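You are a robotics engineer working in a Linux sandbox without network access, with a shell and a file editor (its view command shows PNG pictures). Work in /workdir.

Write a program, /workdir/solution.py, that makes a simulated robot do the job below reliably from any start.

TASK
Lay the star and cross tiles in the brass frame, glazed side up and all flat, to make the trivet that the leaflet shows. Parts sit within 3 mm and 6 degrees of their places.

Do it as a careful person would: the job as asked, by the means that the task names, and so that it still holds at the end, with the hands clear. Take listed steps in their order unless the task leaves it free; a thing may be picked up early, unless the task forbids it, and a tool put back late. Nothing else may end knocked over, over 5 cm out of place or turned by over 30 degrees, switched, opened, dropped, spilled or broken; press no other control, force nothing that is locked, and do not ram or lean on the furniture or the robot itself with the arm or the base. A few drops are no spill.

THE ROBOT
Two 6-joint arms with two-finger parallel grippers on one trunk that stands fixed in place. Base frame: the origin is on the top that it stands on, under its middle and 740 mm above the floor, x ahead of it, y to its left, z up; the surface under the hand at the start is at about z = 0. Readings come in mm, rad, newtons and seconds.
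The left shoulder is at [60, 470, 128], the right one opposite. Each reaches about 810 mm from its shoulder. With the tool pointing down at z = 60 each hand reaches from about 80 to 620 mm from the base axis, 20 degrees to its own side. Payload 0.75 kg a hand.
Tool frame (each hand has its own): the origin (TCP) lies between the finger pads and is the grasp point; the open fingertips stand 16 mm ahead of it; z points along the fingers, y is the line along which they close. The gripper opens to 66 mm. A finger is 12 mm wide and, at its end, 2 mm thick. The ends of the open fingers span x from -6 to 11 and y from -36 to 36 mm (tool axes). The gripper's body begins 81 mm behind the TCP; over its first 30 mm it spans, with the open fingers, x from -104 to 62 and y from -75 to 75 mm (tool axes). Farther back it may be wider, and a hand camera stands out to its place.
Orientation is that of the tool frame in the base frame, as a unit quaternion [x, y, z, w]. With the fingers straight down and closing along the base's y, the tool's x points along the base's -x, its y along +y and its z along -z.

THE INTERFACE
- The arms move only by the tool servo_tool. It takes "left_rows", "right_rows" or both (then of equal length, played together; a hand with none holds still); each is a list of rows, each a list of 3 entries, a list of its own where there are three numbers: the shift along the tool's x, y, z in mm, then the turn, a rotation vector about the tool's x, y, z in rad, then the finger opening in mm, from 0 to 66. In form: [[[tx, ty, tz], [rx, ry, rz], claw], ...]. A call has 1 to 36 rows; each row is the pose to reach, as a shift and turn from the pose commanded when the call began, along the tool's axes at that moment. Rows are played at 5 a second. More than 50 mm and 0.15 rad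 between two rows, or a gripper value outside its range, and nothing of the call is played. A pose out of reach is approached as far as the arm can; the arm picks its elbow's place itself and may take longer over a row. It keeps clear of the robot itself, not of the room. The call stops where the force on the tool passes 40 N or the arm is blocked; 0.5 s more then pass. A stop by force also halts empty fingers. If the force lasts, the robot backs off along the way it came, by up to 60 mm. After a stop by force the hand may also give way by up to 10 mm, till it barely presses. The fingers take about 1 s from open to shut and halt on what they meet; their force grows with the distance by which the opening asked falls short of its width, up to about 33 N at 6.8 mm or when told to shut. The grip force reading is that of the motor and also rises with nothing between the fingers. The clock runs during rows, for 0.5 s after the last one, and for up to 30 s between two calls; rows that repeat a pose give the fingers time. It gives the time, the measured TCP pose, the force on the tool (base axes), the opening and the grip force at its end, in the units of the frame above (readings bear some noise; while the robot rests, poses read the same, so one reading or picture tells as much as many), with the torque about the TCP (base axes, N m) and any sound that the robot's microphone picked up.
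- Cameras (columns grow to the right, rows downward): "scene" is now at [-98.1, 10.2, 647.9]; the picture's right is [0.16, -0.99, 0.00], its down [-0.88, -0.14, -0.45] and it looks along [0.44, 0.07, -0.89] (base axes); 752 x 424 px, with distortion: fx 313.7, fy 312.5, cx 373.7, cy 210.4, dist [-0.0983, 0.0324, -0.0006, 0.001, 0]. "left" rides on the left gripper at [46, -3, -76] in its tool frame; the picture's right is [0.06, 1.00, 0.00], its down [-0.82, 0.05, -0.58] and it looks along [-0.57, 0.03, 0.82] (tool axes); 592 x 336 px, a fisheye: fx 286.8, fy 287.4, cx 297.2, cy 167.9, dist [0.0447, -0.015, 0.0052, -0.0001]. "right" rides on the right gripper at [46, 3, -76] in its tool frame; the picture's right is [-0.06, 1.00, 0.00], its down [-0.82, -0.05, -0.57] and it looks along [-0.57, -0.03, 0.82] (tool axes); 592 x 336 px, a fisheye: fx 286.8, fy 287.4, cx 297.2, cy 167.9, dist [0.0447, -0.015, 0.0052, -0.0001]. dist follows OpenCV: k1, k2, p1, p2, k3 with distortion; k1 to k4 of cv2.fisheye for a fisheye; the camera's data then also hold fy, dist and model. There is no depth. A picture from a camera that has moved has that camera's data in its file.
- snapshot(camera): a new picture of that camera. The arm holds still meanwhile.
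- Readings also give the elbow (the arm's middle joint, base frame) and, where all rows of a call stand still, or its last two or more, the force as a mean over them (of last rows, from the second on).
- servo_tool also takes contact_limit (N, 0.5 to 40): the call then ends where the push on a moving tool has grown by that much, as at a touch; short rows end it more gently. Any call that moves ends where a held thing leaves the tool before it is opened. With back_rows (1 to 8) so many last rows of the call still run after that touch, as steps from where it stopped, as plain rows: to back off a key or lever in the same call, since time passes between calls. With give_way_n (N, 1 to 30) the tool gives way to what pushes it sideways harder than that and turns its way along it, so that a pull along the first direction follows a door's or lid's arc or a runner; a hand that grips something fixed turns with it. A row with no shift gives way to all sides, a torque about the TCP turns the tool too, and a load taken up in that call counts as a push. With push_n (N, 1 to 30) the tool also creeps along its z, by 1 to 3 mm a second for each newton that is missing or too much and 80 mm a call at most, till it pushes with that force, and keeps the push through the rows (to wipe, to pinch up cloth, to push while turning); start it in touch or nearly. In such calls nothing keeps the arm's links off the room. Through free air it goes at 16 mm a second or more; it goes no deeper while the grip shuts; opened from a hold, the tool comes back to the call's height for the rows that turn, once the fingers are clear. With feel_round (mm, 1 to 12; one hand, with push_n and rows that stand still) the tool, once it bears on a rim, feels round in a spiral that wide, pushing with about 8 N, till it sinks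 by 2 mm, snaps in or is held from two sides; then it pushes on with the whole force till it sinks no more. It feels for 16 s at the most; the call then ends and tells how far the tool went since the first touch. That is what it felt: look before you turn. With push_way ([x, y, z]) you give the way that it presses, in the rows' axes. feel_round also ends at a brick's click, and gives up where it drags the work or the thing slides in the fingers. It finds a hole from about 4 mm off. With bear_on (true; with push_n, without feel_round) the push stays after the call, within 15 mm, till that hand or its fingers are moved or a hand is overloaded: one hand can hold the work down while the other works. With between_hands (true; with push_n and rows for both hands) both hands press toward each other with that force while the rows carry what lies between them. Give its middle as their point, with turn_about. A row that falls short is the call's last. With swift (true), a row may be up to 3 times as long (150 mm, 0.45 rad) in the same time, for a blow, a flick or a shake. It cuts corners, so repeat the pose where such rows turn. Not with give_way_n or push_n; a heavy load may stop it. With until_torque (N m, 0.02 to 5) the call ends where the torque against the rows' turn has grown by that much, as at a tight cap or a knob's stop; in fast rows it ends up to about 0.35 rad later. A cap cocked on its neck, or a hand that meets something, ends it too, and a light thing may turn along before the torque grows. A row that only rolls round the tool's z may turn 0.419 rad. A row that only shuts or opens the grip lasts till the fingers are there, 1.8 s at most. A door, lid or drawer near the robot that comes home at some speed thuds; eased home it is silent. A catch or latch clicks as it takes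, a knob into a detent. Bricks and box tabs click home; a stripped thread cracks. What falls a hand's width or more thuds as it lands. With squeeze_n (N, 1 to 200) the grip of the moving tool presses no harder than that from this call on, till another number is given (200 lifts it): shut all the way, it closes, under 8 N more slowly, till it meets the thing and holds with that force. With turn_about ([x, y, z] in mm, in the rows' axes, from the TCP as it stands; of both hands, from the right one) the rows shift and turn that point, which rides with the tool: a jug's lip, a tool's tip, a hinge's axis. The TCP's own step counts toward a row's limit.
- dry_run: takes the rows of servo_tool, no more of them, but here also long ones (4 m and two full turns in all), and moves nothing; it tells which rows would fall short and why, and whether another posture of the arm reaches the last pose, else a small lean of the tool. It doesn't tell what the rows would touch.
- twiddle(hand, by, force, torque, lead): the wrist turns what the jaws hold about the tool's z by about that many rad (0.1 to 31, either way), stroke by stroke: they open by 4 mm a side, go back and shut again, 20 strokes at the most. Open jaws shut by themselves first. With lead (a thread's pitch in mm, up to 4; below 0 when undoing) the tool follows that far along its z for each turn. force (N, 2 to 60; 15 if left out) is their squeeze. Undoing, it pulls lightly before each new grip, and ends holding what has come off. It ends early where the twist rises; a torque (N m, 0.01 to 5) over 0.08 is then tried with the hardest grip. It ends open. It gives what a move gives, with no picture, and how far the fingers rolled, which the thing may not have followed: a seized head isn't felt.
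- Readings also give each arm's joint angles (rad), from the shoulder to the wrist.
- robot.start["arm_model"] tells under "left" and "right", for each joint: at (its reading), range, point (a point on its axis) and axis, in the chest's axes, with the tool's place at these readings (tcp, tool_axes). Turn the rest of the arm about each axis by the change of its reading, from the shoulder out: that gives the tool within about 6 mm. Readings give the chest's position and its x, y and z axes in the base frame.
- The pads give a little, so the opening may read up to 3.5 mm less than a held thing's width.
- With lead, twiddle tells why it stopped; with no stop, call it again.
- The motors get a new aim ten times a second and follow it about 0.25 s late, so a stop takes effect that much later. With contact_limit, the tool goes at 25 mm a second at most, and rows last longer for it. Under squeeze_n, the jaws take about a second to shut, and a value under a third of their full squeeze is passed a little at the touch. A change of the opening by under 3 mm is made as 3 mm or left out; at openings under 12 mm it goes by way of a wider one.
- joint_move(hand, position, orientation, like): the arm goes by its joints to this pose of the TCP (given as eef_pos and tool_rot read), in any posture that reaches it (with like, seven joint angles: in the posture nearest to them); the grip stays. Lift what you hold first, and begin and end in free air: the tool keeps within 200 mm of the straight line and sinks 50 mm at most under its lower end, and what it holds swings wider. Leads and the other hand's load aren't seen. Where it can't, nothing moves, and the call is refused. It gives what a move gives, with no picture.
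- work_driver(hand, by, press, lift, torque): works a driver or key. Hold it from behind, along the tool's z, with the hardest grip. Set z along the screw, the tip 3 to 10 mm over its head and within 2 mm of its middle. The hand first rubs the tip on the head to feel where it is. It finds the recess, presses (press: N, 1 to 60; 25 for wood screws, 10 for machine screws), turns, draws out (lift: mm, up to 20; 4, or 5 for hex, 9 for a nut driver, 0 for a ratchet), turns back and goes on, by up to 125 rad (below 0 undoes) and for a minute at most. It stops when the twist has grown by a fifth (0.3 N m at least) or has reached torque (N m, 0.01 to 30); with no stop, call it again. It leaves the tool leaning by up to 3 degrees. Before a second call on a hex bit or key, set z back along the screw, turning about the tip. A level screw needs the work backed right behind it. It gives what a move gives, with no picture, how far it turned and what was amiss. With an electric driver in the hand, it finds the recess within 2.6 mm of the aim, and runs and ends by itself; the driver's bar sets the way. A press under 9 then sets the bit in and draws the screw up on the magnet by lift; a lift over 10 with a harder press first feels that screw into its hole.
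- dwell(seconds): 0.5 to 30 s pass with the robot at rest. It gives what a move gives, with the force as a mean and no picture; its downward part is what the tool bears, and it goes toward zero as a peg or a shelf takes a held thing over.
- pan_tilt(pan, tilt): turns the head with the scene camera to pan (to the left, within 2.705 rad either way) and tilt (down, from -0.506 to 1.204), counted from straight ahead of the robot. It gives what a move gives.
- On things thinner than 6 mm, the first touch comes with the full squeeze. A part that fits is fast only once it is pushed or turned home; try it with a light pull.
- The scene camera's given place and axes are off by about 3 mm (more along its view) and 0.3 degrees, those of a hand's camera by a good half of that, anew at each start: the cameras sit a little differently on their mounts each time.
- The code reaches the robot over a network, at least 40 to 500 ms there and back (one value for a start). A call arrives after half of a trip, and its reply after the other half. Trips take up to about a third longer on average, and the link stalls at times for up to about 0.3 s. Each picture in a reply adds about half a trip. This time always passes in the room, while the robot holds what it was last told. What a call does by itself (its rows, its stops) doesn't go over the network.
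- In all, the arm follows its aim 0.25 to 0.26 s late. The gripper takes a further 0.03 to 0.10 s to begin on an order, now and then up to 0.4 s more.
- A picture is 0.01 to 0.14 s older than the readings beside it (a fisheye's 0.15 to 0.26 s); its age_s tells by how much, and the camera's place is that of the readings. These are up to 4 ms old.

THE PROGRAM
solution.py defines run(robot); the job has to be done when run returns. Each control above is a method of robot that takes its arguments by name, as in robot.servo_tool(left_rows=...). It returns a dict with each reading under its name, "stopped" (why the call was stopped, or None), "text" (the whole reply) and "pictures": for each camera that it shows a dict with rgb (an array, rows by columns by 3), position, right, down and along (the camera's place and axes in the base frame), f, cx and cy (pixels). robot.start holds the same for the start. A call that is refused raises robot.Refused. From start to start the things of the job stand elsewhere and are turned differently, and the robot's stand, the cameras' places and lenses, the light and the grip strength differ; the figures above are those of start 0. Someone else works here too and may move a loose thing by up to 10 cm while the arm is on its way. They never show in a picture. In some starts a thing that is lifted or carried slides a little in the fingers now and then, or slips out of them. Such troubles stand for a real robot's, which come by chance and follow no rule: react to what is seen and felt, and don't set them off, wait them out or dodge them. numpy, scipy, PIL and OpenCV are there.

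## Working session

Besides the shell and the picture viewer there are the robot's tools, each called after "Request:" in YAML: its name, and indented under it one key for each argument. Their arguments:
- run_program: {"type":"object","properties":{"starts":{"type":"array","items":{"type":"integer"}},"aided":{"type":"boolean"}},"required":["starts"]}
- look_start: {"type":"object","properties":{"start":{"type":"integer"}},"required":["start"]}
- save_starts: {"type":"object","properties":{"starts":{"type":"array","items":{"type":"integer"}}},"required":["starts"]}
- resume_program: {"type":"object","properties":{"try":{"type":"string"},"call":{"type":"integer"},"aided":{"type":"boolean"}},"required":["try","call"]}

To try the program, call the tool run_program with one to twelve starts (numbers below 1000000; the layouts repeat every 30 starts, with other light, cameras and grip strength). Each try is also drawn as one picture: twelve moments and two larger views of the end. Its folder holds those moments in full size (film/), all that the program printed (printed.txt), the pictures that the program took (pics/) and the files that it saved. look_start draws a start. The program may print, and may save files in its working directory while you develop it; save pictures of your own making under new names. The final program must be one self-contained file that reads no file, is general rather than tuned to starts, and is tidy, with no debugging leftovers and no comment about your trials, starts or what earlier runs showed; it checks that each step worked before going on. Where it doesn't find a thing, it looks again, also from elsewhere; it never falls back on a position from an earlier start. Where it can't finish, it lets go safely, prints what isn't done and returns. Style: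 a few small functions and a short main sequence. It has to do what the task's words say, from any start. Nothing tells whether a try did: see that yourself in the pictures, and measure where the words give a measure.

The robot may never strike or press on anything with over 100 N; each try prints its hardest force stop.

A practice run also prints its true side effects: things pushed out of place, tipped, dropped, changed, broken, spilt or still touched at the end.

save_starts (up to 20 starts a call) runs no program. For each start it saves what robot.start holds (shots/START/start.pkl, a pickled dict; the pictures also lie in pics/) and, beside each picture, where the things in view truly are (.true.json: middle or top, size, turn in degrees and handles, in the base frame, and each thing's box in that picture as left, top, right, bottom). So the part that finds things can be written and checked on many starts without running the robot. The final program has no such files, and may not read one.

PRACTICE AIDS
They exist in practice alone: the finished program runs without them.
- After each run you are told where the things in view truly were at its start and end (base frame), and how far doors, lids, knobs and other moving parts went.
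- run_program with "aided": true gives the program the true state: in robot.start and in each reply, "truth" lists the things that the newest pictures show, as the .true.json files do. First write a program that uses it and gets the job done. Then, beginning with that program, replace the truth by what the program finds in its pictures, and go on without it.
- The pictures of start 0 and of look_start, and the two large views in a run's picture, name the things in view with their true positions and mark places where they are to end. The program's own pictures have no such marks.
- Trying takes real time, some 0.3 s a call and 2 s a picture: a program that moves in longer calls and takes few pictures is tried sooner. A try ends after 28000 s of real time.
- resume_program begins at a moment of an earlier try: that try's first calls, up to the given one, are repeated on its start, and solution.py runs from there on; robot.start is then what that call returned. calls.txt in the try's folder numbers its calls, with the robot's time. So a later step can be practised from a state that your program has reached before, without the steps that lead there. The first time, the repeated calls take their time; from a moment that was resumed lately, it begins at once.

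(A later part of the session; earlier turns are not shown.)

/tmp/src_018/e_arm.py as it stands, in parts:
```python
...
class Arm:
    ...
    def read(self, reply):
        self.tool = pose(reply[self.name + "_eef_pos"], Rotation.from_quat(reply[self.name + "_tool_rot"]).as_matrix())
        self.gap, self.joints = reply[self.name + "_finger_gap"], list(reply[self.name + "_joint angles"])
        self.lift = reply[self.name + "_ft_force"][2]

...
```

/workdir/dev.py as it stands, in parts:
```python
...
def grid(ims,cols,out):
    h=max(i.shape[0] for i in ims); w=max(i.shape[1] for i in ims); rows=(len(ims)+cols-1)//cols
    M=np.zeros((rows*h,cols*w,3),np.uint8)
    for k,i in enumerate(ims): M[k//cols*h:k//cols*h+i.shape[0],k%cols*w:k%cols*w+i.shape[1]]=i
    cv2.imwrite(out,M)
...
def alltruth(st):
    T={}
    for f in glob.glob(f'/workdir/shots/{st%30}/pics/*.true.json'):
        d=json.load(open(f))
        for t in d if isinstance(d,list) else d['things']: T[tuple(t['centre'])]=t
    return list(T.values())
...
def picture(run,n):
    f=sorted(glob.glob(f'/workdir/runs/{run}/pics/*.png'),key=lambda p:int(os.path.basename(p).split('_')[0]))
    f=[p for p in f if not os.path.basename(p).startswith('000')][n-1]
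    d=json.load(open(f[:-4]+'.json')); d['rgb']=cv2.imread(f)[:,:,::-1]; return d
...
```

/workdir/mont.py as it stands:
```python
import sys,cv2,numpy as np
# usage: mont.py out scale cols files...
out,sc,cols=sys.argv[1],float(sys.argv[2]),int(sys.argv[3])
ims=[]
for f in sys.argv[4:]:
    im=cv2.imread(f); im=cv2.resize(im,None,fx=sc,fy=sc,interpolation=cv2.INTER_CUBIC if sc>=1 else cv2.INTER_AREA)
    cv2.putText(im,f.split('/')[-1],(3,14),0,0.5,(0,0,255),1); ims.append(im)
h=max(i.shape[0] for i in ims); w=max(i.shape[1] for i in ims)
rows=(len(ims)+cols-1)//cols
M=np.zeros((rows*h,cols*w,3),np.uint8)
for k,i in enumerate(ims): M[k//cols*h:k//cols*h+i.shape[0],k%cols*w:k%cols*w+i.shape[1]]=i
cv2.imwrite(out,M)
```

```bash
cd /workdir && cat src/b_shapes.py src/c_view.py src/d_find.py
```

```text
# ---------------------------------------------------------------- the parts

PITCH = 66.0                    # from one star's middle to the next
LEG = PITCH / 2 * (1 - 0.5 ** 0.5)      # the width of a corner tile's leg, half that of a cross's arm
THICK = 14.0
PAINT = {name: np.array(rgb, float) for name, rgb in dict(
    black=(35, 33, 33), teal=(55, 175, 180), navy=(25, 55, 70), blue=(40, 60, 160),
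    white=(225, 220, 210), yellow=(215, 185, 75), rust=(160, 95, 45),
    clay=(190, 170, 140)).items()}
SAMPLE = np.dtype([("point", float, 3), ("along", float, 3), ("inward", float, 3),
                   ("faces", float, (2, 3)), ("hue", float, 3), ("line", bool), ("grazing", float)])


def stroke(a, b, inward, faces, hue=(0, 0, 0), line=False, step=1.5, grazing=0.12):
    """Samples of one straight edge, which shows while one of its faces is seen at more than a grazing angle.

    hue is the change of colour toward inward, where known; line marks a thin stripe."""
    a, b = np.array(a, float), np.array(b, float)
    count = max(1, round(np.linalg.norm(b - a) / step))
    edge = np.zeros(count, SAMPLE)
    edge["point"] = a + np.outer((np.arange(count) + 0.5) / count, b - a)
    edge["along"] = (b - a) / count
    edge["inward"], edge["faces"], edge["line"], edge["grazing"] = inward, faces, line, grazing
    edge["hue"] = unit(np.array(hue, float))
    return edge


def sides(outline, z):
    """Ends and outward normal of each side of a counter-clockwise outline at height z."""
    points = np.c_[outline, np.full(len(outline), z)]
    return [(a, b, unit(np.cross(b - a, Z))) for a, b in zip(points, np.roll(points, -1, 0))]


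def inset(outline, by):
    after = np.array([normal[:2] for _, _, normal in sides(outline, 0)])
    before = np.roll(after, 1, 0)
    return outline - by * (before + after) / (1 + (before * after).sum(1))[:, None]


def spun(points, count):
    return [np.array(points) @ turn(Z, 360 * k / count)[:2, :2].T for k in range(count)]


def square(half):
    return np.vstack(spun([(half, half)], 4))


def dot(x, y, radius):
    return np.vstack(spun([(radius, 0)], max(6, round(4 * radius)))) + (x, y)


def petal(start, end, half_width):
    along = np.linspace(-1, 1, round((end - start) / 2))
    half = np.c_[(start + end) / 2 + along * (end - start) / 2, -half_width * (1 - along ** 2) ** 0.83]
    return np.vstack([half[:-1], half[:0:-1] * (1, -1)])


class Shape:
    """Anything whose edges can be looked for in a picture, within so many pixels at each stage of a rough fit."""

    def __init__(self, edges, reaches=(4, 3, 2)):
        self.edges, self.reaches = edges, reaches

    def shown(self, points, eye):
        return np.ones(len(points), bool)


class Tile(Shape):
    """A prism, glazed on its upper part and tapered at its foot, with its origin at half its thickness."""

    def __init__(self, name, pattern, folds, glaze, border, motifs):
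        self.name, self.folds = name, folds
        self.outline = inset(pattern, 0.5)
        self.middle = np.r_[(self.outline.min(0) + self.outline.max(0)) / 2, 0]
        top, edges = THICK / 2, []
        walls, feet = sides(self.outline, 0), sides(inset(pattern, 2.0), -top)
        self.corners = np.array([a + top * Z for a, _, _ in walls] + [a - 2 * Z for a, _, _ in walls]
                                + [a for a, _, _ in feet])
        for (a, b, normal), (_, _, before), (c, d, _) in zip(walls, walls[-1:] + walls, feet):
            edges.append(stroke(c, d, Z, (-Z, unit(normal - 0.28 * Z))))
            edges.append(stroke(a + 6.5 * Z, b + 6.5 * Z, -normal, (Z, normal)))
            edges.append(stroke(a + 1.3 * Z, b + 1.3 * Z, Z, (normal, normal), PAINT[glaze] - PAINT["clay"]))
            if np.cross(before, normal)[2] > 0:
                edges.append(stroke(a - 2 * Z, a + 6.5 * Z, b - a, (before, normal)))
                edges.append(stroke(c, a - 2 * Z, b - a, (before, normal)))
        painted = [stroke(a, b, -normal, (Z, Z), PAINT[border] - PAINT[glaze], line=True, grazing=0.4)
                   for a, b, normal in sides(inset(pattern, 2.6), top)]
        painted += [stroke(a, b, -normal, (Z, Z), PAINT[paint] - PAINT[ground], grazing=0.4)
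                    for figures, paint, ground in motifs for figure in figures for a, b, normal in sides(figure, top)]
        super().__init__(np.concatenate(edges + painted))
        self.face = Shape(np.concatenate(painted))
        self.coarse = self.edges[~self.edges["line"]][::3]
        core = np.c_[inset(self.outline, 4), np.full(len(self.outline), top)]
        self.pushable = np.linspace(core, np.roll(core, -1, 0), 12).reshape(-1, 3)     # spots for a fingertip

    def clearance(self, points):
        """How far points lie outside the prism."""
        side = np.roll(self.outline, -1, 0) - self.outline
        away = points[:, None, :2] - self.outline
        along = np.clip((away * side).sum(2) / (side * side).sum(1), 0, 1)
        beside = np.linalg.norm(away - along[..., None] * side, axis=2).min(1)
        passes = (away[..., 1] < 0) != (away[..., 1] < side[:, 1])
        inside = (passes & (away[..., 0] < away[..., 1] * side[:, 0] / (side[:, 1] + 1e-9))).sum(1) % 2
        return np.maximum(np.where(inside, -beside, beside), np.abs(points[:, 2]) - THICK / 2)

    def shown(self, points, eye):
        """Which points of the surface the prism itself doesn't hide from the eye."""
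        ray = eye - points
        rise = np.where(np.abs(ray[:, 2]) < 1e-6, 1e-6, ray[:, 2])
        leave = (np.sign(rise) * THICK / 2 - points[:, 2]) / rise
        core = self.corners[-len(self.outline):, :2] * 0.99
        side = np.roll(core, -1, 0) - core
        gap = core[None] - points[:, None, :2]
        across = ray[:, :1] * side[:, 1] - ray[:, 1:2] * side[:, 0] + 1e-9
        t = (gap[..., 0] * side[:, 1] - gap[..., 1] * side[:, 0]) / across
        s = (gap[..., 0] * ray[:, 1:2] - gap[..., 1] * ray[:, :1]) / across
        return ~((t > 1e-3) & (t < leave[:, None]) & (s > 0) & (s < 1) & (across < 0)).any(1)


class Piece:
    """A tile at a pose."""

    def __init__(self, kind, T):
        self.kind, self.pose = kind, T

    def moved(self, T):
        return Piece(self.kind, T @ self.pose)

    def middle(self):
        return apply(self.pose, self.kind.middle)

    def slices(self):
        return [apply(self.pose, np.c_[self.kind.outline, np.full(len(self.kind.outline), z)]) for z in (0, -7, 7)]

    def clearance(self, points):
        return self.kind.clearance(apply(inv(self.pose), points))

    def marks(self):
        """The edges that are painted on it, in fewer and longer samples."""
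        edges = self.kind.face.edges[::3].copy()
        edges["point"] = apply(self.pose, edges["point"])
        for name, scale in (("along", 3), ("inward", 1), ("faces", 1)):
            edges[name] = scale * edges[name] @ self.pose[:3, :3].T
        return edges


def make_tiles(r=PITCH / 2, w=LEG):
    star = np.vstack(spun([(r, 0), (r - w, w)], 8))
    cross = np.vstack(spun([(w, -w), (r - w, -w), (r, 0), (r - w, w)], 4))
    edge = np.array([(-r, 0), (r, 0), (r - w, w), (w, w), (w, r - w), (0, r), (-w, r - w), (-w, w), (w - r, w)])
    corner = np.array([(0, 0), (r, 0), (r - w, w), (w, w), (w, r - w), (0, r)])

    def flower(ground, outer, inner):
        return [(spun(petal(6.55, 24.3, 3.73), 8), outer, ground), (spun(petal(10.3, 20.6, 1.47), 8), inner, outer),
                ([dot(0, 0, 5.7)], outer, ground), ([dot(0, 0, 3.22)], inner, outer),
                (spun(dot(16.12, 6.68, 1.47), 8), inner, ground)]

    edge_motifs = [([spun(petal(7.67, 25.37, 3.66), 4)[1] - (0, w)], "navy", "teal"),
                   ([dot(9.03 * k, 4.87 - w, 1.2) for k in range(-2, 3)], "navy", "teal")]
    corner_motifs = [([dot(4.9 + 7.08 * i - w, 4.9 + 7.08 * j - w, 1.28) for i, j in
                       ((0, 0), (1, 0), (2, 0), (0, 1), (0, 2))], "yellow", "black")]
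    cross_motifs = [(spun(petal(4.67, 25.41, 3.63), 4), "blue", "yellow"), ([dot(0, 0, 2.94)], "white", "yellow")]
    return (Tile("corner", corner - w, 1, "black", "yellow", corner_motifs),
            Tile("edge", edge - (0, w), 1, "teal", "navy", edge_motifs),
            Tile("blue star", star, 8, "blue", "white", flower("blue", "white", "yellow")),
            Tile("white star", star, 8, "white", "rust", flower("white", "rust", "blue")),
            Tile("cross", cross, 4, "yellow", "blue", cross_motifs))


def make_frame():
    """The edges of the brass frame, with its origin in the middle of its floor."""
    edges = []
    for k in range(4):
        out, along = turn(Z, 90 * k)[:3, :2].T
        for half, z, inward, face, grazing, hue in (
                (66.65, 0, -out, -out, 0.12, (-0.2, 0.3, 1)), (66.62, RIM - 2.37, Z, -out, 0.12, (1, 1, 0.7)),
                (67.96, RIM, out, Z, 0.12, (1, 1, 0.8)), (78.17, RIM, -out, unit(Z + 1.3 * out), 0.12, (1, 1, 0.8)),
                (80, RIM - 2.04, -out, -out, -0.1, (1, -0.5, -0.6)), (80, RIM - 2.04, Z, out, 0.1, (1, 0.8, 0.4)),
                (80, RIM - 14.24, Z, out, 0.4, (1, 0, -1))):
            a, b = (half * (out + side * along) + z * Z for side in (-1, 1))
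            edges.append(stroke(a, b, inward, (face, face), hue, step=3, grazing=grazing))
        for stud, side in itertools.product(range(-10, 10), (X, Y, -X, -Y)):
            at, across = 73 * out + 7.3 * stud * along + RIM * Z + 1.4 * side, np.cross(side, Z)
            edges.append(stroke(at - 1.1 * across, at + 1.1 * across, side, (Z, Z), (-1, -1, -1), line=True))
    return np.concatenate(edges)


class Fingers(Shape):
    """The fingers' silhouette at an opening, in the tool frame."""

    def __init__(self, gap):
        edges, self.hulls = [], []
        for side in (-1, 1):
            def at(*points):
                return (np.array(points, float) + (0, gap / 2, 0)) * (1, side, 1)
            front, back, rim, ridge, heel = at((8.31, -0.08, 16), (-1.52, -0.08, 16.1), (8.31, 1.94, 16),
                                               (12.41, 11.3, -5), (-16.47, 4.07, -25))
            for a, b, inward, step in ((front - X, back + X, side * Y, 0.5), (rim + (ridge - rim) / 20, ridge, -X, 1),
                                       (back + (heel - back) / 20, heel, side * Y, 1.5)):
                edges.append(stroke(a, b, inward, (-Z, -Z), (-1, -1, -1), step=step))
            self.hulls.append(np.vstack([rim, front, back, at((-31, 8, -65), (-5, 45, -65), (20.2, 29.2, -45))]))
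            self.hulls.append(at((28, 4.5, -45), (10, 4.5, -45), (-10, 6, -68), (-10, 36, -68), (28, 33, -47)))
        super().__init__(np.concatenate(edges))


def finger_points(gap):
    """Points round the ends of both fingers, those of the very tips first."""
    return np.array([(x, side * (gap / 2 + y), 16 - up) for up in (0, 5, 11, 19, 29) for side in (-1, 1)
                     for x in np.linspace(-1.5 - 0.365 * up, 8.3 + 0.195 * up, 3) for y in (0.1 * up, 1.9 + 0.445 * up)])


FLOOR = 9.0                     # the height of the frame's floor over the table
RIM = 10.2                      # the rim's height over the frame's floor
BRIM = np.array([(x, y, z) for x, y in square(80) for z in (-FLOOR, THICK)])      # the corners of the filled frame
EASEL = np.array([(x, y, z) for x, z in ((0, 0), (185, 0), (148, 265)) for y in (-210, 210)])   # from the sheet's foot
TIP = np.array([3.4, 0, 16])    # the middle between the fingertips, in the tool frame
FRAME = make_frame()
TILES = CORNER, EDGE, BLUE_STAR, WHITE_STAR, CROSS = make_tiles()


# ---------------------------------------------------------------- pictures

class View:
    """A picture with its lens and its place."""

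    def __init__(self, picture, place=None):
        self.rgb = np.asarray(picture["rgb"], np.float32)
        self.focal = np.array([picture["f"], picture["fy"]])
        self.centre = np.array([picture["cx"], picture["cy"]])
        self.dist, self.fisheye = picture["dist"], picture["model"] == "fisheye"
        axes = Rotation.from_matrix(np.c_[picture["right"], picture["down"], picture["along"]])
        self.place = pose(picture["position"], axes.as_matrix()) if place is None else place
        glare = cv2.erode((self.rgb.min(2) > 243).astype(np.uint8), np.ones((5, 5)))
        self.clear = 1 - glare                  # 0 where nothing can be seen of the work

    def project(self, points):
        x, y, z = np.moveaxis((points - self.place[:3, 3]) @ self.place[:3, :3], -1, 0)
        if self.fisheye:
            radius = np.hypot(x, y) + 1e-9
            off = np.minimum(np.arctan2(radius, z), 1.6)
            scale = off * np.polyval([*self.dist[::-1], 1], off ** 2) / radius
            return np.stack([x * scale, y * scale], -1) * self.focal + self.centre
        x, y = x / np.maximum(z, 1), y / np.maximum(z, 1)
        k1, k2, p1, p2, k3 = self.dist
        r2 = x * x + y * y
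        scale = np.polyval([k3, k2, k1, 1], r2)
        return np.stack([x * scale + 2 * p1 * x * y + p2 * (r2 + 2 * x * x),
                         y * scale + 2 * p2 * x * y + p1 * (r2 + 2 * y * y)], -1) * self.focal + self.centre

    def colours(self, pixels):
        return cv2.remap(self.rgb, pixels.astype(np.float32), None, cv2.INTER_LINEAR,
                         borderMode=cv2.BORDER_REPLICATE)

    def sees(self, pixels):
        height, width = self.clear.shape
        u, v = np.moveaxis(np.clip(pixels, -1, 9999).round().astype(int), -1, 0)
        inside = (u > 1) & (v > 1) & (u < width - 2) & (v < height - 2)
        return inside & (self.clear[v.clip(0, height - 1), u.clip(0, width - 1)] > 0)


class Outline:
    """The edges of a shape at a pose as they should appear in a view."""

    def __init__(self, view, shape, T):
        eye = apply(inv(T), view.place[:3, 3])
        edges = shape.edges
        facing = np.einsum("nij,nj->ni", edges["faces"], unit(eye - edges["point"])).max(1)
        edges = edges[facing > edges["grazing"]]
        edges = edges[shape.shown(edges["point"], eye)]
        points = apply(T, edges["point"])
        pixels = view.project(points)
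        seen = view.sees(pixels)
        self.edges, self.points, self.pixels = edges[seen], points[seen], pixels[seen]
        slope = (view.project(self.points[:, None] + 0.1 * np.eye(3)) - self.pixels[:, None]) / 0.1
        along = np.einsum("ni,nij->nj", self.edges["along"] @ T[:3, :3].T, slope)
        inward = np.einsum("ni,nij->nj", self.edges["inward"] @ T[:3, :3].T, slope)
        self.length, self.along = np.linalg.norm(along, axis=1), unit(along)
        normal = self.along[:, ::-1] * (1, -1)
        self.normal = normal * np.where((normal * inward).sum(1) < 0, -1, 1)[:, None]
        self.slope = np.einsum("nij,nj->ni", slope, self.normal)    # pixels across the edge for each mm

    def search(self, view, reach):
        """How far each edge lies from its place in the picture (pixels), and how clearly it shows."""
        steps = np.arange(-2 * reach - 4, 2 * reach + 5) / 2
        path = self.pixels[:, None] + steps[:, None] * self.normal[:, None]
        strip = sum(view.colours(path + k * self.along[:, None]) for k in (-1, 0, 1)) / 3
        rise = (strip[:, 4:-2] + strip[:, 5:-1] - strip[:, 2:-4] - strip[:, 1:-5]) / 4
        ridge = (2 * strip[:, 3:-3] - strip[:, 6:] - strip[:, :-6]) / 3
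        change = np.where(self.edges["line"][:, None, None], ridge, rise)
        hue = self.edges["hue"]
        answer = np.where(hue.any(1)[:, None], np.einsum("nsc,nc->ns", change, hue), np.linalg.norm(change, axis=2))
        before, here, after = answer[:, :-2], answer[:, 1:-1], answer[:, 2:]
        steps = steps[4:-4]
        peaks = np.where((here >= before) & (here > after) & (here > 0), here, 0)
        rows, best = np.arange(len(hue)), np.argmax(np.sqrt(peaks) * np.exp(-(steps / reach) ** 2), 1)
        before, here, after = before[rows, best], here[rows, best], after[rows, best]
        offset = steps[best] + np.clip(0.25 * (before - after) / (before - 2 * here + after - 1e-6), -0.25, 0.25)
        strength = peaks[rows, best] * view.sees(self.pixels + offset[:, None] * self.normal)
        return offset, np.clip((strength - 3) / 9, 0, 1)

    def agreement(self, view):
        offset, clarity = self.search(view, 2)
        return clarity * np.exp(-offset ** 2)


def fit(view, shape, T, reaches=(6, 4, 3, 2, 2), prior=None, slack=(20, 20, 20, 0.5, 0.5, 0.5)):
    """Moves a pose till the shape's edges lie on the picture's, held to prior within slack (mm, rad)."""
    prior, stiffness = T if prior is None else prior, np.diag(1 / np.square(slack))
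    for reach in reaches:
        outline = Outline(view, shape, T)
        if len(outline.edges) < 8:
            break
        offset, clarity = outline.search(view, reach)
        rates = np.c_[outline.slope, np.cross(outline.points - T[:3, 3], outline.slope)]
        back = np.r_[prior[:3, 3] - T[:3, 3], rotvec(prior @ inv(T))]
        step = np.zeros(6)
        for spread in (1, 0.5, 0.25, 0.2):
            weights = clarity / (1 + ((offset - rates @ step) / (spread * reach)) ** 2) ** 2
            weighted = rates.T * weights
            step = np.linalg.solve(weighted @ rates + stiffness, weighted @ offset + stiffness @ back)
        T = pose(T[:3, 3] + step[:3], twist(step)[:3, :3] @ T[:3, :3])
    return T


def support(view, shape, T):
    """The share of a shape's expected edges that the picture shows, and their length in pixels."""
    outline = Outline(view, shape, T)
    if len(outline.edges) < 8:
        return 0.0, 0.0
    return np.average(outline.agreement(view), weights=outline.length), outline.length.sum()


def evidence(view, shape, T):
    """The share of a shape's edges that the picture shows on its worst side or in their worst direction."""
    outline = Outline(view, shape, T)
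    if len(outline.edges) < 8:
        return 0.0
    ways = np.vstack(spun([(1, 0)], 12))
    around = unit(outline.pixels - np.average(outline.pixels, 0, outline.length))
    weights = np.r_[np.exp(3 * ways @ around.T - 3), (ways @ outline.along.T) ** 4] * outline.length
    return (weights @ outline.agreement(view) / np.maximum(weights.sum(1), 25)).min()


def merit(view, shape, T):
    share, length = support(view, shape, T)
    return (share - 0.35) * length ** 0.75


def relocate(view, shape, T, span, slack=(4, 4, 3, 0.07, 0.07, 0.1)):
    """The best pose for a shape within span of where it is expected, and how well it shows there (0 to 1)."""
    best = functools.partial(merit, view, shape)
    steps = [(0, 0)] + [step for far in (1.5, 3, 5, 7.5, 10, 13, 17, 21, 26, 31, 36, 42) if far <= span
                        for step in np.vstack(spun([(far, 0)], round(4 + min(2 * far, 16 + far))))]
    poses = [fit(view, shape, shift(*step) @ T, shape.reaches, slack=slack) for step in steps]
    T = max((fit(view, shape, at, reaches, slack=slack) for at in sorted(poses, key=best)[-4:]
             for reaches in ((5, 3, 2, 2), (12, 8, 5, 3, 2, 2))), key=best)
    return T, (support(view, shape, T)[0] + evidence(view, shape, T)) / 2


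def trivet(view, frame, laid, trusted):
    """The shape of the frame as far as its tiles leave it in sight, with the faces of the trusted ones."""
    bare = covered(view, [apply(frame, cut) for piece in laid for cut in piece.slices()])
    rim = FRAME[bare.sees(bare.project(apply(frame, FRAME["point"])))]
    return Shape(np.concatenate([rim] + [piece.marks() for piece in trusted]), (8, 5, 3))


def covered(view, polygons, margin=3):
    """The view without what lies behind these polygons in space."""
    hidden = np.zeros_like(view.clear)
    for polygon in polygons:
        border = np.linspace(polygon, np.roll(polygon, -1, 0), 6, endpoint=False, axis=1).reshape(-1, 3)
        cv2.fillPoly(hidden, [view.project(border).round().astype(np.int32)], 1)
    view = copy.copy(view)
    view.clear = view.clear & (1 - cv2.dilate(hidden, cv2.getStructuringElement(cv2.MORPH_ELLIPSE, (2 * margin + 1,) * 2)))
    return view


# ---------------------------------------------------------------- knowing a tile from near by

def resting_turns(kind):
    """The ways in which a tile can lie: glaze up, propped on something, on an edge, glaze down."""
    step = 15 if kind is CORNER else 9
    lying = np.arange(0, 360 / kind.folds, step)
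    around = np.arange(0, 360, step)
    ways = [[turn(Z, yaw) @ face for yaw in lying] for face in (np.eye(4), turn(X, 180))]
    if kind.folds == 1:
        ways += [[turn(Z, yaw) @ turn(axis, lean) for yaw in around] for axis in (X, Y) for lean in (-26, 26)]
    backs = {CORNER: (0, 90, 225), EDGE: (0, 135, 225), CROSS: (45,)}.get(kind, (22.5,))
    return ways + [[turn(Z, yaw) @ turn(X, 82) @ turn(Z, back) for yaw in around] for back in backs]


class Patch:
    """What a view shows round a point, square to the line of sight at a pixel a mm, as edges of eight directions."""

    def __init__(self, view, point, reach):
        self.point, self.reach, self.half = point, reach, reach + 42
        self.sight = point - view.place[:3, 3]
        right = unit(np.cross(view.place[:3, 1], self.sight))
        self.axes = np.array([right, np.cross(unit(self.sight), right), unit(self.sight)])
        ticks = np.arange(-self.half, self.half + 0.1, 0.5)
        pixels = view.project(point + np.dstack(np.meshgrid(ticks, ticks)) @ self.axes[:2])
        picture, seen = cv2.pyrDown(view.colours(pixels)), view.sees(pixels[::2, ::2])
        across, down = (cv2.Sobel(picture, -1, *order) / 8 for order in ((1, 0), (0, 1)))
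        slopes = [np.linalg.norm(np.cos(a) * across + np.sin(a) * down, axis=2) for a in np.arange(8) * np.pi / 8]
        edges = [np.where(seen, np.tanh(np.maximum(slopes[k] - 2 * slopes[k - 4], 0) / 8), 0.3) for k in range(8)]
        edges = [cv2.GaussianBlur(cv2.dilate(edge.astype(np.float32), np.ones((3, 3))), (0, 0), 1) for edge in edges]
        self.windows = np.lib.stride_tricks.sliding_window_view(np.array(edges) - 0.4, (2 * reach + 1,) * 2, (1, 2))

    def match(self, kind, turned):
        """The best score and pose for a tile that is turned so."""
        edges = kind.coarse[(kind.coarse["faces"] @ (self.axes[2] @ turned[:3, :3])).min(1) < -0.2]
        into = (self.axes @ turned[:3, :3]).T
        points, along = (edges["point"] - kind.middle) @ into, edges["along"] @ into
        spots = np.round(points[:, :2] / (1 + points[:, 2:] / np.linalg.norm(self.sight))).astype(int) + 42
        way = np.round(np.arctan2(along[:, 0], -along[:, 1]) * 8 / np.pi).astype(int) % 8
        weights = np.linalg.norm(along[:, :2], axis=1).astype(np.float32)
        scores = np.tensordot(weights, self.windows[way, spots[:, 1], spots[:, 0]], 1)
        row, column = np.unravel_index(scores.argmax(), scores.shape)
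        middle = self.point + np.array([column - self.reach, row - self.reach]) @ self.axes[:2]
        return scores.max() / np.sqrt(weights.sum()), pose(middle) @ turned @ pose(-kind.middle)


def guesses(view, point, kinds, reach):
    """Rough poses for each way of lying, the likeliest first."""
    patch, found = Patch(view, point, reach), []
    for kind in kinds:
        for way in resting_turns(kind):
            matches = sorted((patch.match(kind, turned) for turned in way), key=lambda match: -match[0])
            other = next((match for match in matches if angle(inv(match[1]) @ matches[0][1]) > 40), None)
            found += [(score, Piece(kind, T)) for score, T in filter(None, (matches[0], other))]
    return [piece for _, piece in sorted(found, key=lambda guess: -guess[0])]


def carry_over(view, piece):
    """A tile's pose in another view, whose place is only known to some millimetres."""
    matched = Patch(view, piece.middle(), 14).match(piece.kind, pose(rotation=piece.pose[:3, :3]))[1]
    return max((fit(view, piece.kind, T, slack=(4, 4, 4, 0.08, 0.08, 0.08)) for T in (piece.pose, matched)),
               key=lambda T: merit(view, piece.kind, T))


def candidates(view, point, kinds=TILES, reach=24, known=()):
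    """The few tiles near a point that fit a view best, other than those that are known."""
    pieces = [Piece(piece.kind, fit(view, piece.kind, piece.pose, (7, 5, 4, 3, 2, 2), slack=(8, 8, 5, 0.2, 0.2, 0.2)))
              for piece in guesses(view, point, kinds, reach)[:30]]
    pieces = [piece for piece in pieces if not any(
        other.kind is piece.kind and np.linalg.norm(other.middle() - piece.middle()) < 14 for other in known)]
    return sorted(pieces, key=lambda piece: -merit(view, piece.kind, piece.pose))[:4]


def recognise(views, pieces):
    """The candidate that fits all views best, as it lies in the last one, and the evidence for it."""
    fits = [(piece.kind, [carry_over(view, piece) for view in views]) for piece in pieces]
    kind, poses = max(fits, key=lambda found: sum(merit(view, found[0], T) for view, T in zip(views, found[1])))
    return Piece(kind, poses[-1]), np.mean([evidence(view, kind, T) for view, T in zip(views, poses)])
```

```bash
cd /workdir && cat exp/trace.py exp/drag.py build.py; cat /tmp/r4.py; cat /tmp/t9.py
```

```text
# ---- development only
import pickle, time, traceback
np.set_printoptions(precision=1, suppress=True, linewidth=200)
TRACE = dict(n=0, t=0.0, calls=0, truth=None, events=[])
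def say(*a): print("%4.0f c%d p%d" % (TRACE["t"], TRACE["calls"], TRACE["n"]), *a, file=TRACE.setdefault("f", open("trace.txt", "a")), flush=True)
CAP = 2300
class TimeUp(Exception): pass
class Spy:
    def __init__(self, robot): self.r = robot; self.start = robot.start; self.Refused = robot.Refused
    def __getattr__(self, name):
        def call(**k):
            if TRACE["t"] > CAP: raise TimeUp()
            r = getattr(self.r, name)(**k); TRACE["calls"] += 1
            TRACE["t"] = r.get("time_s", TRACE["t"]); TRACE["last"] = r if "time_s" in r else TRACE.get("last")
            if name == "snapshot": TRACE["n"] += 1; TRACE["truth"] = r.get("truth")
            if r.get("stopped"): say("STOPPED", r["stopped"])
            return r
        return call
def brief(T): return "%s h%.1f t%.1f" % (T[:3, 3], heading(T), tilt(T))
def six(T): return "%s %s" % (T[:3, 3], np.degrees(rotvec(T)))
def wrapf(owner, name, after=None, before=None):
    old = owner[name] if isinstance(owner, dict) else getattr(owner, name)
    def new(*a, **k):
        pre = before(*a, **k) if before else None
        t = time.process_time(); r = old(*a, **k)
        if after: after(r, pre, time.process_time() - t, *a, **k)
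        return r
    if isinstance(owner, dict): owner[name] = new
    else: setattr(owner, name, new)
def shape_name(s): return getattr(s, "name", None) or next((k.name + " face" for k in TILES if k.face is s), "frame")
def on_reloc(r, pre, dt, view, shape, T, span, *a, **k):
    say("  reloc", shape_name(shape), "share %.2f len %d" % (r[1], support(view, shape, r[0])[1]), "moved", r[0][:3, 3] - T[:3, 3], np.degrees(rotvec(r[0] @ inv(T))), "%.1fs" % dt)
    TRACE["events"].append(dict(kind="reloc", n=TRACE["n"], shape=shape_name(shape), T0=T, T=r[0], share=r[1], place=view.place, clear=np.packbits(view.clear), truth=TRACE["truth"], trivet=TRACE.get("trivet")))
def on_recog(r, pre, dt, views, *a, **k):
    say("  recog", len(views), TRACE["spot"], r[0] and (r[0].kind.name, r[0].middle(), round(tilt(r[0].pose))), "share %.2f %.1fs" % (r[1], dt))
    if r[0]: TRACE["events"].append(dict(kind="recog", n=TRACE["n"], shape=r[0].kind.name, T=r[0].pose, share=r[1], place=views[-1].place, clear=np.packbits(views[-1].clear), truth=TRACE["truth"]))
def on_glide(r, pre, dt, arm, T):
    say("  glide", arm.name[0], "%.0f" % distance(pre, T), "to", tip(T), "err", tip(arm.tool) - tip(T), np.degrees(rotvec(arm.tool @ inv(T))), "F", np.array(TRACE["last"][arm.name + "_ft_force"]))
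    TRACE["events"].append(dict(kind="glide", n=TRACE["n"], arm=arm.name, start=pre, T=T, tool=arm.tool, aim=arm.aim))
wrapf(globals(), "relocate", on_reloc)
wrapf(globals(), "recognise", on_recog)
wrapf(Target, "miss", lambda r, p, dt, t: say("  miss", np.array(r), "release", TRACE.get("release"), "drift", 100 * t.drift / t.sunk))
wrapf(globals(), "trivet", None, lambda v, f, laid, trusted: TRACE.update(trivet=[[(q.kind.name, q.pose) for q in L] for L in (laid, trusted)]))
wrapf(Eyes, "identify", None, lambda j, spot, side: TRACE.update(spot=spot))
wrapf(Eyes, "check", None, lambda j, p: say("CHECK", j.places.index(p)))
wrapf(Eyes, "adopt", lambda r, p, dt, j, a, q: say("ADOPT", r, "strays", len(j.strays)))
wrapf(Arm, "glide", on_glide, lambda arm, T: arm.tool)
wrapf(Arm, "grip", lambda r, p, dt, arm, o: say("  grip", o, "gap", arm.gap, "force", TRACE["last"][arm.name + "_grasp_force"]))
wrapf(Eyes, "survey", lambda r, p, dt, j: say("SURVEY frame", brief(j.frame), "leaflet", brief(j.table.leaflet), "loose", len(j.loose), "%.1fs" % dt))
wrapf(Job, "take", None, lambda j, g: say("TAKE", g.arm.name, g.piece.kind.name, g.piece.middle(), "tilt %.0f" % tilt(g.piece.pose), "lean %.0f" % (180 - tilt(g.tool)), "w", g.width, "open", g.opening, "cost %.1f" % g.cost))
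wrapf(Job, "lay", None, lambda j, g, p: say("LAY", j.places.index(p), "held off", six(g.tool @ g.arm.held.pose)))
wrapf(Job, "set_down", None, lambda j, arm, T: say("SET DOWN", tip(T), "lean %.0f" % (180 - tilt(T)), "tile tilt %.0f" % tilt(T @ arm.held.pose)))
wrapf(Job, "pick_off", None, lambda j: say("PICK OFF", [(q.kind.name, brief(q.pose)) for q in j.strays]))
wrapf(Job, "topple", None, lambda *a: say("TOPPLE"))
wrapf(Job, "nudge", None, lambda j, p: say("NUDGE", j.places.index(p), six(j.offset(p))))
wrapf(Job, "release_height", lambda r, *a: TRACE.update(release=r))
wrapf(Job, "free_spot", lambda r, p, dt, *a: say("  free spot %.1f %.1fs" % (r[0], dt)))
wrapf(Eyes, "see_laid", lambda r, p, dt, j, arm, view, place: say("  seat", j.places.index(place), r, six(j.offset(place))))
wrapf(Arm, "push", lambda r, p, dt, arm, by: say("  push", by, "moved", tip(arm.tool) - p, "F", np.array(TRACE["last"][arm.name + "_ft_force"])), lambda arm, by: tip(arm.tool))
wrapf(Job, "undone", lambda r, p, dt, j: say("FINAL", " ".join("%.1f" % np.linalg.norm(j.offset(q)[:3, 3]) for q in j.places if q in j.laid)))
_init = Setback.__init__
Setback.__init__ = lambda self, text: (say("SETBACK", text), Exception.__init__(self, text))[1]
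_run = run
def run(robot):
    try:
        _run(Spy(robot))
    except TimeUp:
        say("TIME UP"); print("TIME UP")
    except Exception:
        say(traceback.format_exc()); raise
    finally:
        pickle.dump(TRACE["events"], open("events.pkl", "wb"))

def _run(robot):
    j = Job(robot); j.survey()
    for depth, dx in ((5, -40), (10, 40), (15, -40), (20, 40), (15, -40)):
      try:
        way = dx * X
        arm, tool = j.viewpoint(j.arms, apply(j.frame, 0 * Z), 0, then=way)
        if arm is None: say("none"); break
        def sight(span):
            j.see_frame(arm, arm.look(), span)
            return pose(apply(arm.frame, 2 * Z) - tip(tool)) @ tool, THICK
        j.travel(arm, backed(tool, 70)); arm.grip(0)
        j.lower(arm, sight, 3)
        before = arm.frame; t0 = TRACE["truth"]
        low = above(arm.tool, -depth - 2)
        arm.glide(low); arm.glide(pose(way) @ low)
        j.see_frame(arm, arm.look(), 42); mid = arm.frame
        arm.glide(above(arm.tool, 40)); arm.grip(OPEN)
        j.see_frame(arm, arm.look(), 42)
        tr = lambda T: [(t["centre"], t["yaw"]) for t in T if "frame" in t["name"]]
        say("RESULT", depth, dx, "lean %.0f" % (180 - tilt(tool)), six(inv(before) @ mid), tr(t0), tr(TRACE["truth"]))
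        j.survey()
      except Setback: 
        j.note_setback(); j.free_hands(); j.survey()
import sys,glob
# usage: build.py [extra files appended]   -> solution.py
parts=sorted(glob.glob('/workdir/src/[a-y]_*.py'))+sys.argv[1:]
open('/workdir/solution.py','w').write(''.join(open(p).read() for p in parts))
print(len(open('/workdir/solution.py').readlines()),'lines')
exec(open('/workdir/dev.py').read())
class R: pass
np.set_printoptions(precision=0)
for st in (12,27):
    r=R(); r.start=pickle.load(open(f'shots/{st}/start.pkl','rb'))
    j=Job(r); j.table=Table(View(picture(f'018_start{st}',1))); j.frame=j.table.frame; j.places=pattern(j.frame,j.table.leaflet)
    j.loose=[Piece(KIND[x['name']],truepose(x)) for x in alltruth(st) if x['name'] in KIND]
    L=j.table.leaflet
    for back in (0,40,100):
        j.table.leaflet=L@shift(back)
        for x in {0:(450,470,490,510),40:(420,440,460,480),100:(380,400,420)}[back]:
            way=np.array([x-j.frame[0,3],0,0])
            hooks=[j.viewpoint([a],apply(j.frame,2*Z)+way-50*X,0) for a in j.arms]
            print(st,back,x,*[' '.join('%2d'%c if c<99 else ' -' for c in [j.effort(a,p,way) for p in j.places])+' |' for a in j.arms],'hook',[h[0] and round(180-tilt(h[1])) for h in hooks])
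exec(open('/workdir/dev.py').read())
class R: pass
for st in (1,3,7,8,11,15,19,22,26,29):
    D=pickle.load(open(f'/workdir/runs/007_start{st}/log.pkl','rb'))
    pic=[e for e in D['log'] if e['kind']=='snap' and e['hand']=='scene'][0]['r']['pictures']['scene']
    r=R(); r.start=pickle.load(open(f'/workdir/shots/{st}/start.pkl','rb'))
    j=Job(r); j.table=Table(View(pic)); j.frame=j.table.frame; j.places=pattern(j.frame,j.table.leaflet)
    truth=[x for x in alltruth(st) if x['name'] in KIND]
    j.loose=[Piece(KIND[x['name']],truepose(x)) for x in truth]
    spots=GRID[::12,::12].reshape(-1,2); room=j.table.room_at(spots)
    print(st,'spots',[(int((room>n)[spots[:,1]*s>0].sum())) for n in (36,50,58) for s in (1,-1)],'min grips',sorted((len(list(j.grips(j.arms,p))),p.kind.name) for p in j.loose)[:2],'views',sum(j.viewpoint(j.arms,p.middle(),70,*s)[0] is None for p in j.loose for s in SIDES))
```

```bash
cd /workdir && export OMP_NUM_THREADS=1 OPENBLAS_NUM_THREADS=1 && ls shots/12 shots/12/pics runs/018_start12 | head -30; cat dev.py | head -60; python3 - <<'E'
exec(open('/workdir/dev.py').read())
for st in (12,27):
    print(st,[(x['name'][:12],[round(v) for v in x.get('centre',x.get('top',[0,0,0]))],round(x.get('yaw',0))) for x in alltruth(st)])
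E
```

```text
runs/018_start12:
calls.txt
events.pkl
film
film.png
pics
printed.txt
solution.py
trace.txt

shots/12:
pics
start.pkl

shots/12/pics:
000_left.json
000_left.png
000_left.true.json
000_right.json
000_right.png
000_right.true.json
000_scene.json
000_scene.png
000_scene.true.json
import pickle,sys,glob,os,time
for f in sorted(glob.glob('/workdir/src/[a-y]_*.py')): exec(compile(open(f).read(),f,'exec'))
np.set_printoptions(precision=2,suppress=True,linewidth=200)
def rd(h,r): return pose(r[h+'_eef_pos'],Rotation.from_quat(r[h+'_tool_rot']).as_matrix())
def campose(p):
    return pose(p['position'],Rotation.from_matrix(np.array([p['right'],p['down'],p['along']]).T).as_matrix())
def snaps(path):
    D=pickle.load(open(path,'rb'));S=[];last={}
    for e in D['log']:
        if e['kind']!='snap': last[e['hand']]=e; continue
        p=list(e['r']['pictures'].values())[0]; h=e['hand']
        if h!='scene': S.append(dict(h=h,pic=p,r=last[h]['r'],cmd=last[h]['cmd'],gap=last[h]['r'][h+'_finger_gap'],tile=e.get('tile')))
    return S,D['truth']
def overlay(view,items,centre=None,half=110,z=3,clear=False):
    im=np.clip(view.rgb[:,:,::-1],0,255).astype(np.uint8).copy()
    if clear: im[view.clear==0]=im[view.clear==0]//2+np.array([60,0,60],np.uint8)
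    if centre is None: x0=y0=0; sub=im
    else:
        x0,y0=int(centre[0])-half,int(centre[1])-half
        sub=cv2.copyMakeBorder(im,600,600,600,600,cv2.BORDER_CONSTANT)[y0+600:y0+600+2*half,x0+600:x0+600+2*half]
    sub=cv2.resize(sub,None,fx=z,fy=z,interpolation=cv2.INTER_CUBIC)
    for sh,T in items:
        o=Outline(view,sh,T)
        if len(o.edges)<1: continue
        off,cl=o.search(view,2)
        for p,f,c in zip(o.pixels,off,cl):
            u=((p-(x0,y0)+.5)*z-.5)*16
            cv2.circle(sub,(int(u[0]),int(u[1])),12,(0,255,0) if c>.3 and abs(f)<.8 else (0,0,255),-1,cv2.LINE_AA,4)
    return sub
def grid(ims,cols,out):
    h=max(i.shape[0] for i in ims); w=max(i.shape[1] for i in ims); rows=(len(ims)+cols-1)//cols
    M=np.zeros((rows*h,cols*w,3),np.uint8)
    for k,i in enumerate(ims): M[k//cols*h:k//cols*h+i.shape[0],k%cols*w:k%cols*w+i.shape[1]]=i
    cv2.imwrite(out,M)
def label(im,s,y=14): cv2.putText(im,s,(3,y),0,0.45,(0,0,0),3); cv2.putText(im,s,(3,y),0,0.45,(255,255,255),1); return im
KIND={'black corner tile':CORNER,'teal edge tile':EDGE,'blue star tile':BLUE_STAR,'white star tile':WHITE_STAR,'yellow cross tile':CROSS}
def truepose(t):
    sh=KIND[t['name']]; mid=(sh.outline.max(0)+sh.outline.min(0))/2
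    return pose(t['centre'])@turn(Z,t['yaw'])@shift(-mid[0],-mid[1])
MOUNT0={'left':twist([46.44,-2.85,-76.19,-.48988,-.46076,1.45911]),'right':twist([46.55,2.84,-76.15,-.46799,-.49781,1.57491])}
def rays(view,px):
    u=cv2.fisheye.undistortPoints(np.array(px,float).reshape(-1,1,2),np.array([[view.focal[0],0,view.centre[0]],[0,view.focal[1],view.centre[1]],[0,0,1]]),np.array(view.dist)).reshape(-1,2)
    return unit(np.c_[u,np.ones(len(u))])@view.place[:3,:3].T
def mount_of(st,h,pic=None):
    pic=pic or pickle.load(open(f'/workdir/shots/{st}/start.pkl','rb'))['pictures'][h]
    return inv(fit(View(pic,MOUNT0[h]),Fingers(66),np.eye(4),(16,12,8,5,3,2,2),slack=(2,2,2,.002,.002,.002)))@MOUNT0[h]
def views(path,st):
    S,truth=snaps(path);M={h:mount_of(st,h) for h in('left','right')}
    for s in S:
        tool=campose(s['pic'])@inv(MOUNT0[s['h']]);v=View(s['pic'],tool@M[s['h']])
        v=covered(v,[apply(tool,p) for p in Fingers(s['gap']).hulls],3);s['v']=v;s['tool']=tool
    return S,truth
import json
def alltruth(st):
    T={}
    for f in glob.glob(f'/workdir/shots/{st%30}/pics/*.true.json'):
        d=json.load(open(f))
        for t in d if isinstance(d,list) else d['things']: T[tuple(t['centre'])]=t
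    return list(T.values())
def events(run): return pickle.load(open(f'/workdir/runs/{run}/events.pkl','rb'))
12 [('brass trivet', [537, -32, 10], -83), ('black corner', [465, -413, 16], -159), ('teal edge ti', [441, -326, 16], 120), ('blue star ti', [612, -419, 16], -164), ('black corner', [419, 147, 7], 145), ('teal edge ti', [630, 246, 16], -122), ('white star t', [608, -303, 16], 96), ('black corner', [523, -252, 16], 140), ('teal edge ti', [437, -167, 12], -84), ('blue star ti', [678, 120, 13], 14), ('black corner', [586, 118, 16], -102), ('teal edge ti', [435, 380, 11], 13), ('white star t', [616, 386, 14], 27), ('yellow cross', [609, -206, 16], 99), ('trivet leafl', [270, -35, 133], 91), ('brown felt b', [556, -302, 5], 89)]
27 [('brass trivet', [645, -21, 10], -19), ('black corner', [446, -232, 13], -8), ('teal edge ti', [506, -306, 16], 159), ('blue star ti', [644, -444, 16], -92), ('black corner', [543, 179, 16], -98), ('teal edge ti', [423, 264, 16], -75), ('white star t', [433, -411, 16], -131), ('black corner', [429, -303, 0], 80), ('teal edge ti', [495, -165, 16], 65), ('blue star ti', [633, 138, 16], 155), ('black corner', [416, 188, 16], -119), ('teal edge ti', [619, 239, 16], 154), ('white star t', [607, 332, 16], 111), ('yellow cross', [674, -342, 13], -73), ('trivet leafl', [268, 20, 133], 91), ('brown felt b', [553, -306, 5], 82)]
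```

```bash
cd /workdir && export OMP_NUM_THREADS=1 OPENBLAS_NUM_THREADS=1 && ls runs/018_start12/pics | head -3; python3 mont.py v/rev.png 1 2 runs/018_start12/pics/001_scene.png runs/018_start27/pics/001_scene.png; ls runs/018_start12/film | head -20; cat runs/018_start12/printed.txt | head -5
```

```text
000_left.json
000_left.png
000_right.json
00_0s.png
01_403s.png
02_779s.png
03_1037s.png
04_1391s.png
05_1464s.png
06_1529s.png
07_1724s.png
08_2028s.png
09_2100s.png
10_2190s.png
11_2303s.png
Taking a new look: there is no way to take the corner tile
Taking a new look: the right arm didn't get there: it came to rest far off
Taking a new look: there is no way to take the corner tile
Taking a new look: the right arm didn't get there: stopped in row 5 (right hand): the held thing left the tool; the commanded pose is now the measured one
Taking a new look: there is no way to take the corner tile[ WARN:0@0.008] global loadsave.cpp:275 findDecoder imread_('runs/018_start12/pics/001_scene.png'): can't open/read file: check file path/integrity
Traceback (most recent call last):
  File "/workdir/mont.py", line 6, in <module>
    im=cv2.imread(f); im=cv2.resize(im,None,fx=sc,fy=sc,interpolation=cv2.INTER_CUBIC if sc>=1 else cv2.INTER_AREA)
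                         ~~~~~~~~~~^^^^^^^^^^^^^^^^^^^^^^^^^^^^^^^^^^^^^^^^^^^^^^^^^^^^^^^^^^^^^^^^^^^^^^^^^^^^^^^^
cv2.error: OpenCV(4.12.0) /io/opencv/modules/imgproc/src/resize.cpp:4208: error: (-215:Assertion failed) !ssize.empty() in function 'resize'
```

```bash
cd /workdir && export OMP_NUM_THREADS=1 OPENBLAS_NUM_THREADS=1 && sed -n 60,100p dev.py; ls runs/018_start12/pics | grep scene | head -3; python3 - <<'E'
exec(open('/workdir/dev.py').read())
ims=[np.ascontiguousarray(picture(f'018_start{s}',1)['rgb'][:,:,::-1]) for s in (12,27)]
ims+=[cv2.resize(cv2.imread(f'runs/018_start{s}/film/00_0s.png'),(752,564)) for s in (12,27)]
grid(ims,2,'v/rev.png')
E
```

```text
def events(run): return pickle.load(open(f'/workdir/runs/{run}/events.pkl','rb'))
SHAPES={**{k.name:k for k in TILES},**{k.name+' face':k.face for k in TILES},'frame':Shape(FRAME,(8,5,3))}
def picture(run,n):
    f=sorted(glob.glob(f'/workdir/runs/{run}/pics/*.png'),key=lambda p:int(os.path.basename(p).split('_')[0]))
    f=[p for p in f if not os.path.basename(p).startswith('000')][n-1]
    d=json.load(open(f[:-4]+'.json')); d['rgb']=cv2.imread(f)[:,:,::-1]; return d
def eview(run,e):
    v=View(picture(run,e['n']),e['place']); v.clear=np.unpackbits(e['clear']).reshape(v.clear.shape); return v
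def show(run,e,T=None,half=70,z=3):
    v=eview(run,e); T=e['T'] if T is None else T; sh=eshape(v,e); fr=e['shape']=='frame'
    im=overlay(v,[(sh,T)],None if fr else v.project(T[:3,3]),half,1 if fr else z,True)
    return label(im,'p%d %s %.2f'%(e['n'],e['shape'],support(v,sh,T)[0]))
import re
def handview(run,n,M={}):
    p=picture(run,n); f=sorted(glob.glob(f'/workdir/runs/{run}/pics/*.png'),key=lambda p:int(os.path.basename(p).split('_')[0]))
    h=[x for x in f if not os.path.basename(x).startswith('000')][n-1].split('_')[-1][:-4]
    if (run,h) not in M:
        d=json.load(open(f'/workdir/runs/{run}/pics/000_{h}.json')); d['rgb']=cv2.imread(f'/workdir/runs/{run}/pics/000_{h}.png')[:,:,::-1]; M[run,h]=mount_of(0,h,d)
    tool=campose(p)@inv(MOUNT0[h])
    return covered(View(p,tool@M[run,h]),[apply(tool,q) for q in Fingers(66).hulls],3)
def episodes(run):
    out=[]
    for l in open(f'/workdir/runs/{run}/trace.txt'):
        m=re.match(r'\s*(\d+) c\d+ p(\d+)\s+recog (\d) \[([^\]]*)\] (.*) share (\S+)',l)
        if m:
            if m[3]=='1': out.append(dict(run=run,spot=np.array(m[4].split(),float),n=[],res=[],t=int(m[1])))
            out[-1]['n'].append(int(m[2])); out[-1]['res'].append((m[5],float(m[6])))
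    return out
def eshape(v,e):
    if e['shape']=='frame' and e.get('trivet'): return trivet(v,e['T0'],*[[Piece(SHAPES[k],T) for k,T in L] for L in e['trivet']])
    return SHAPES[e['shape']]
000_scene.json
000_scene.png
013_scene.json
```

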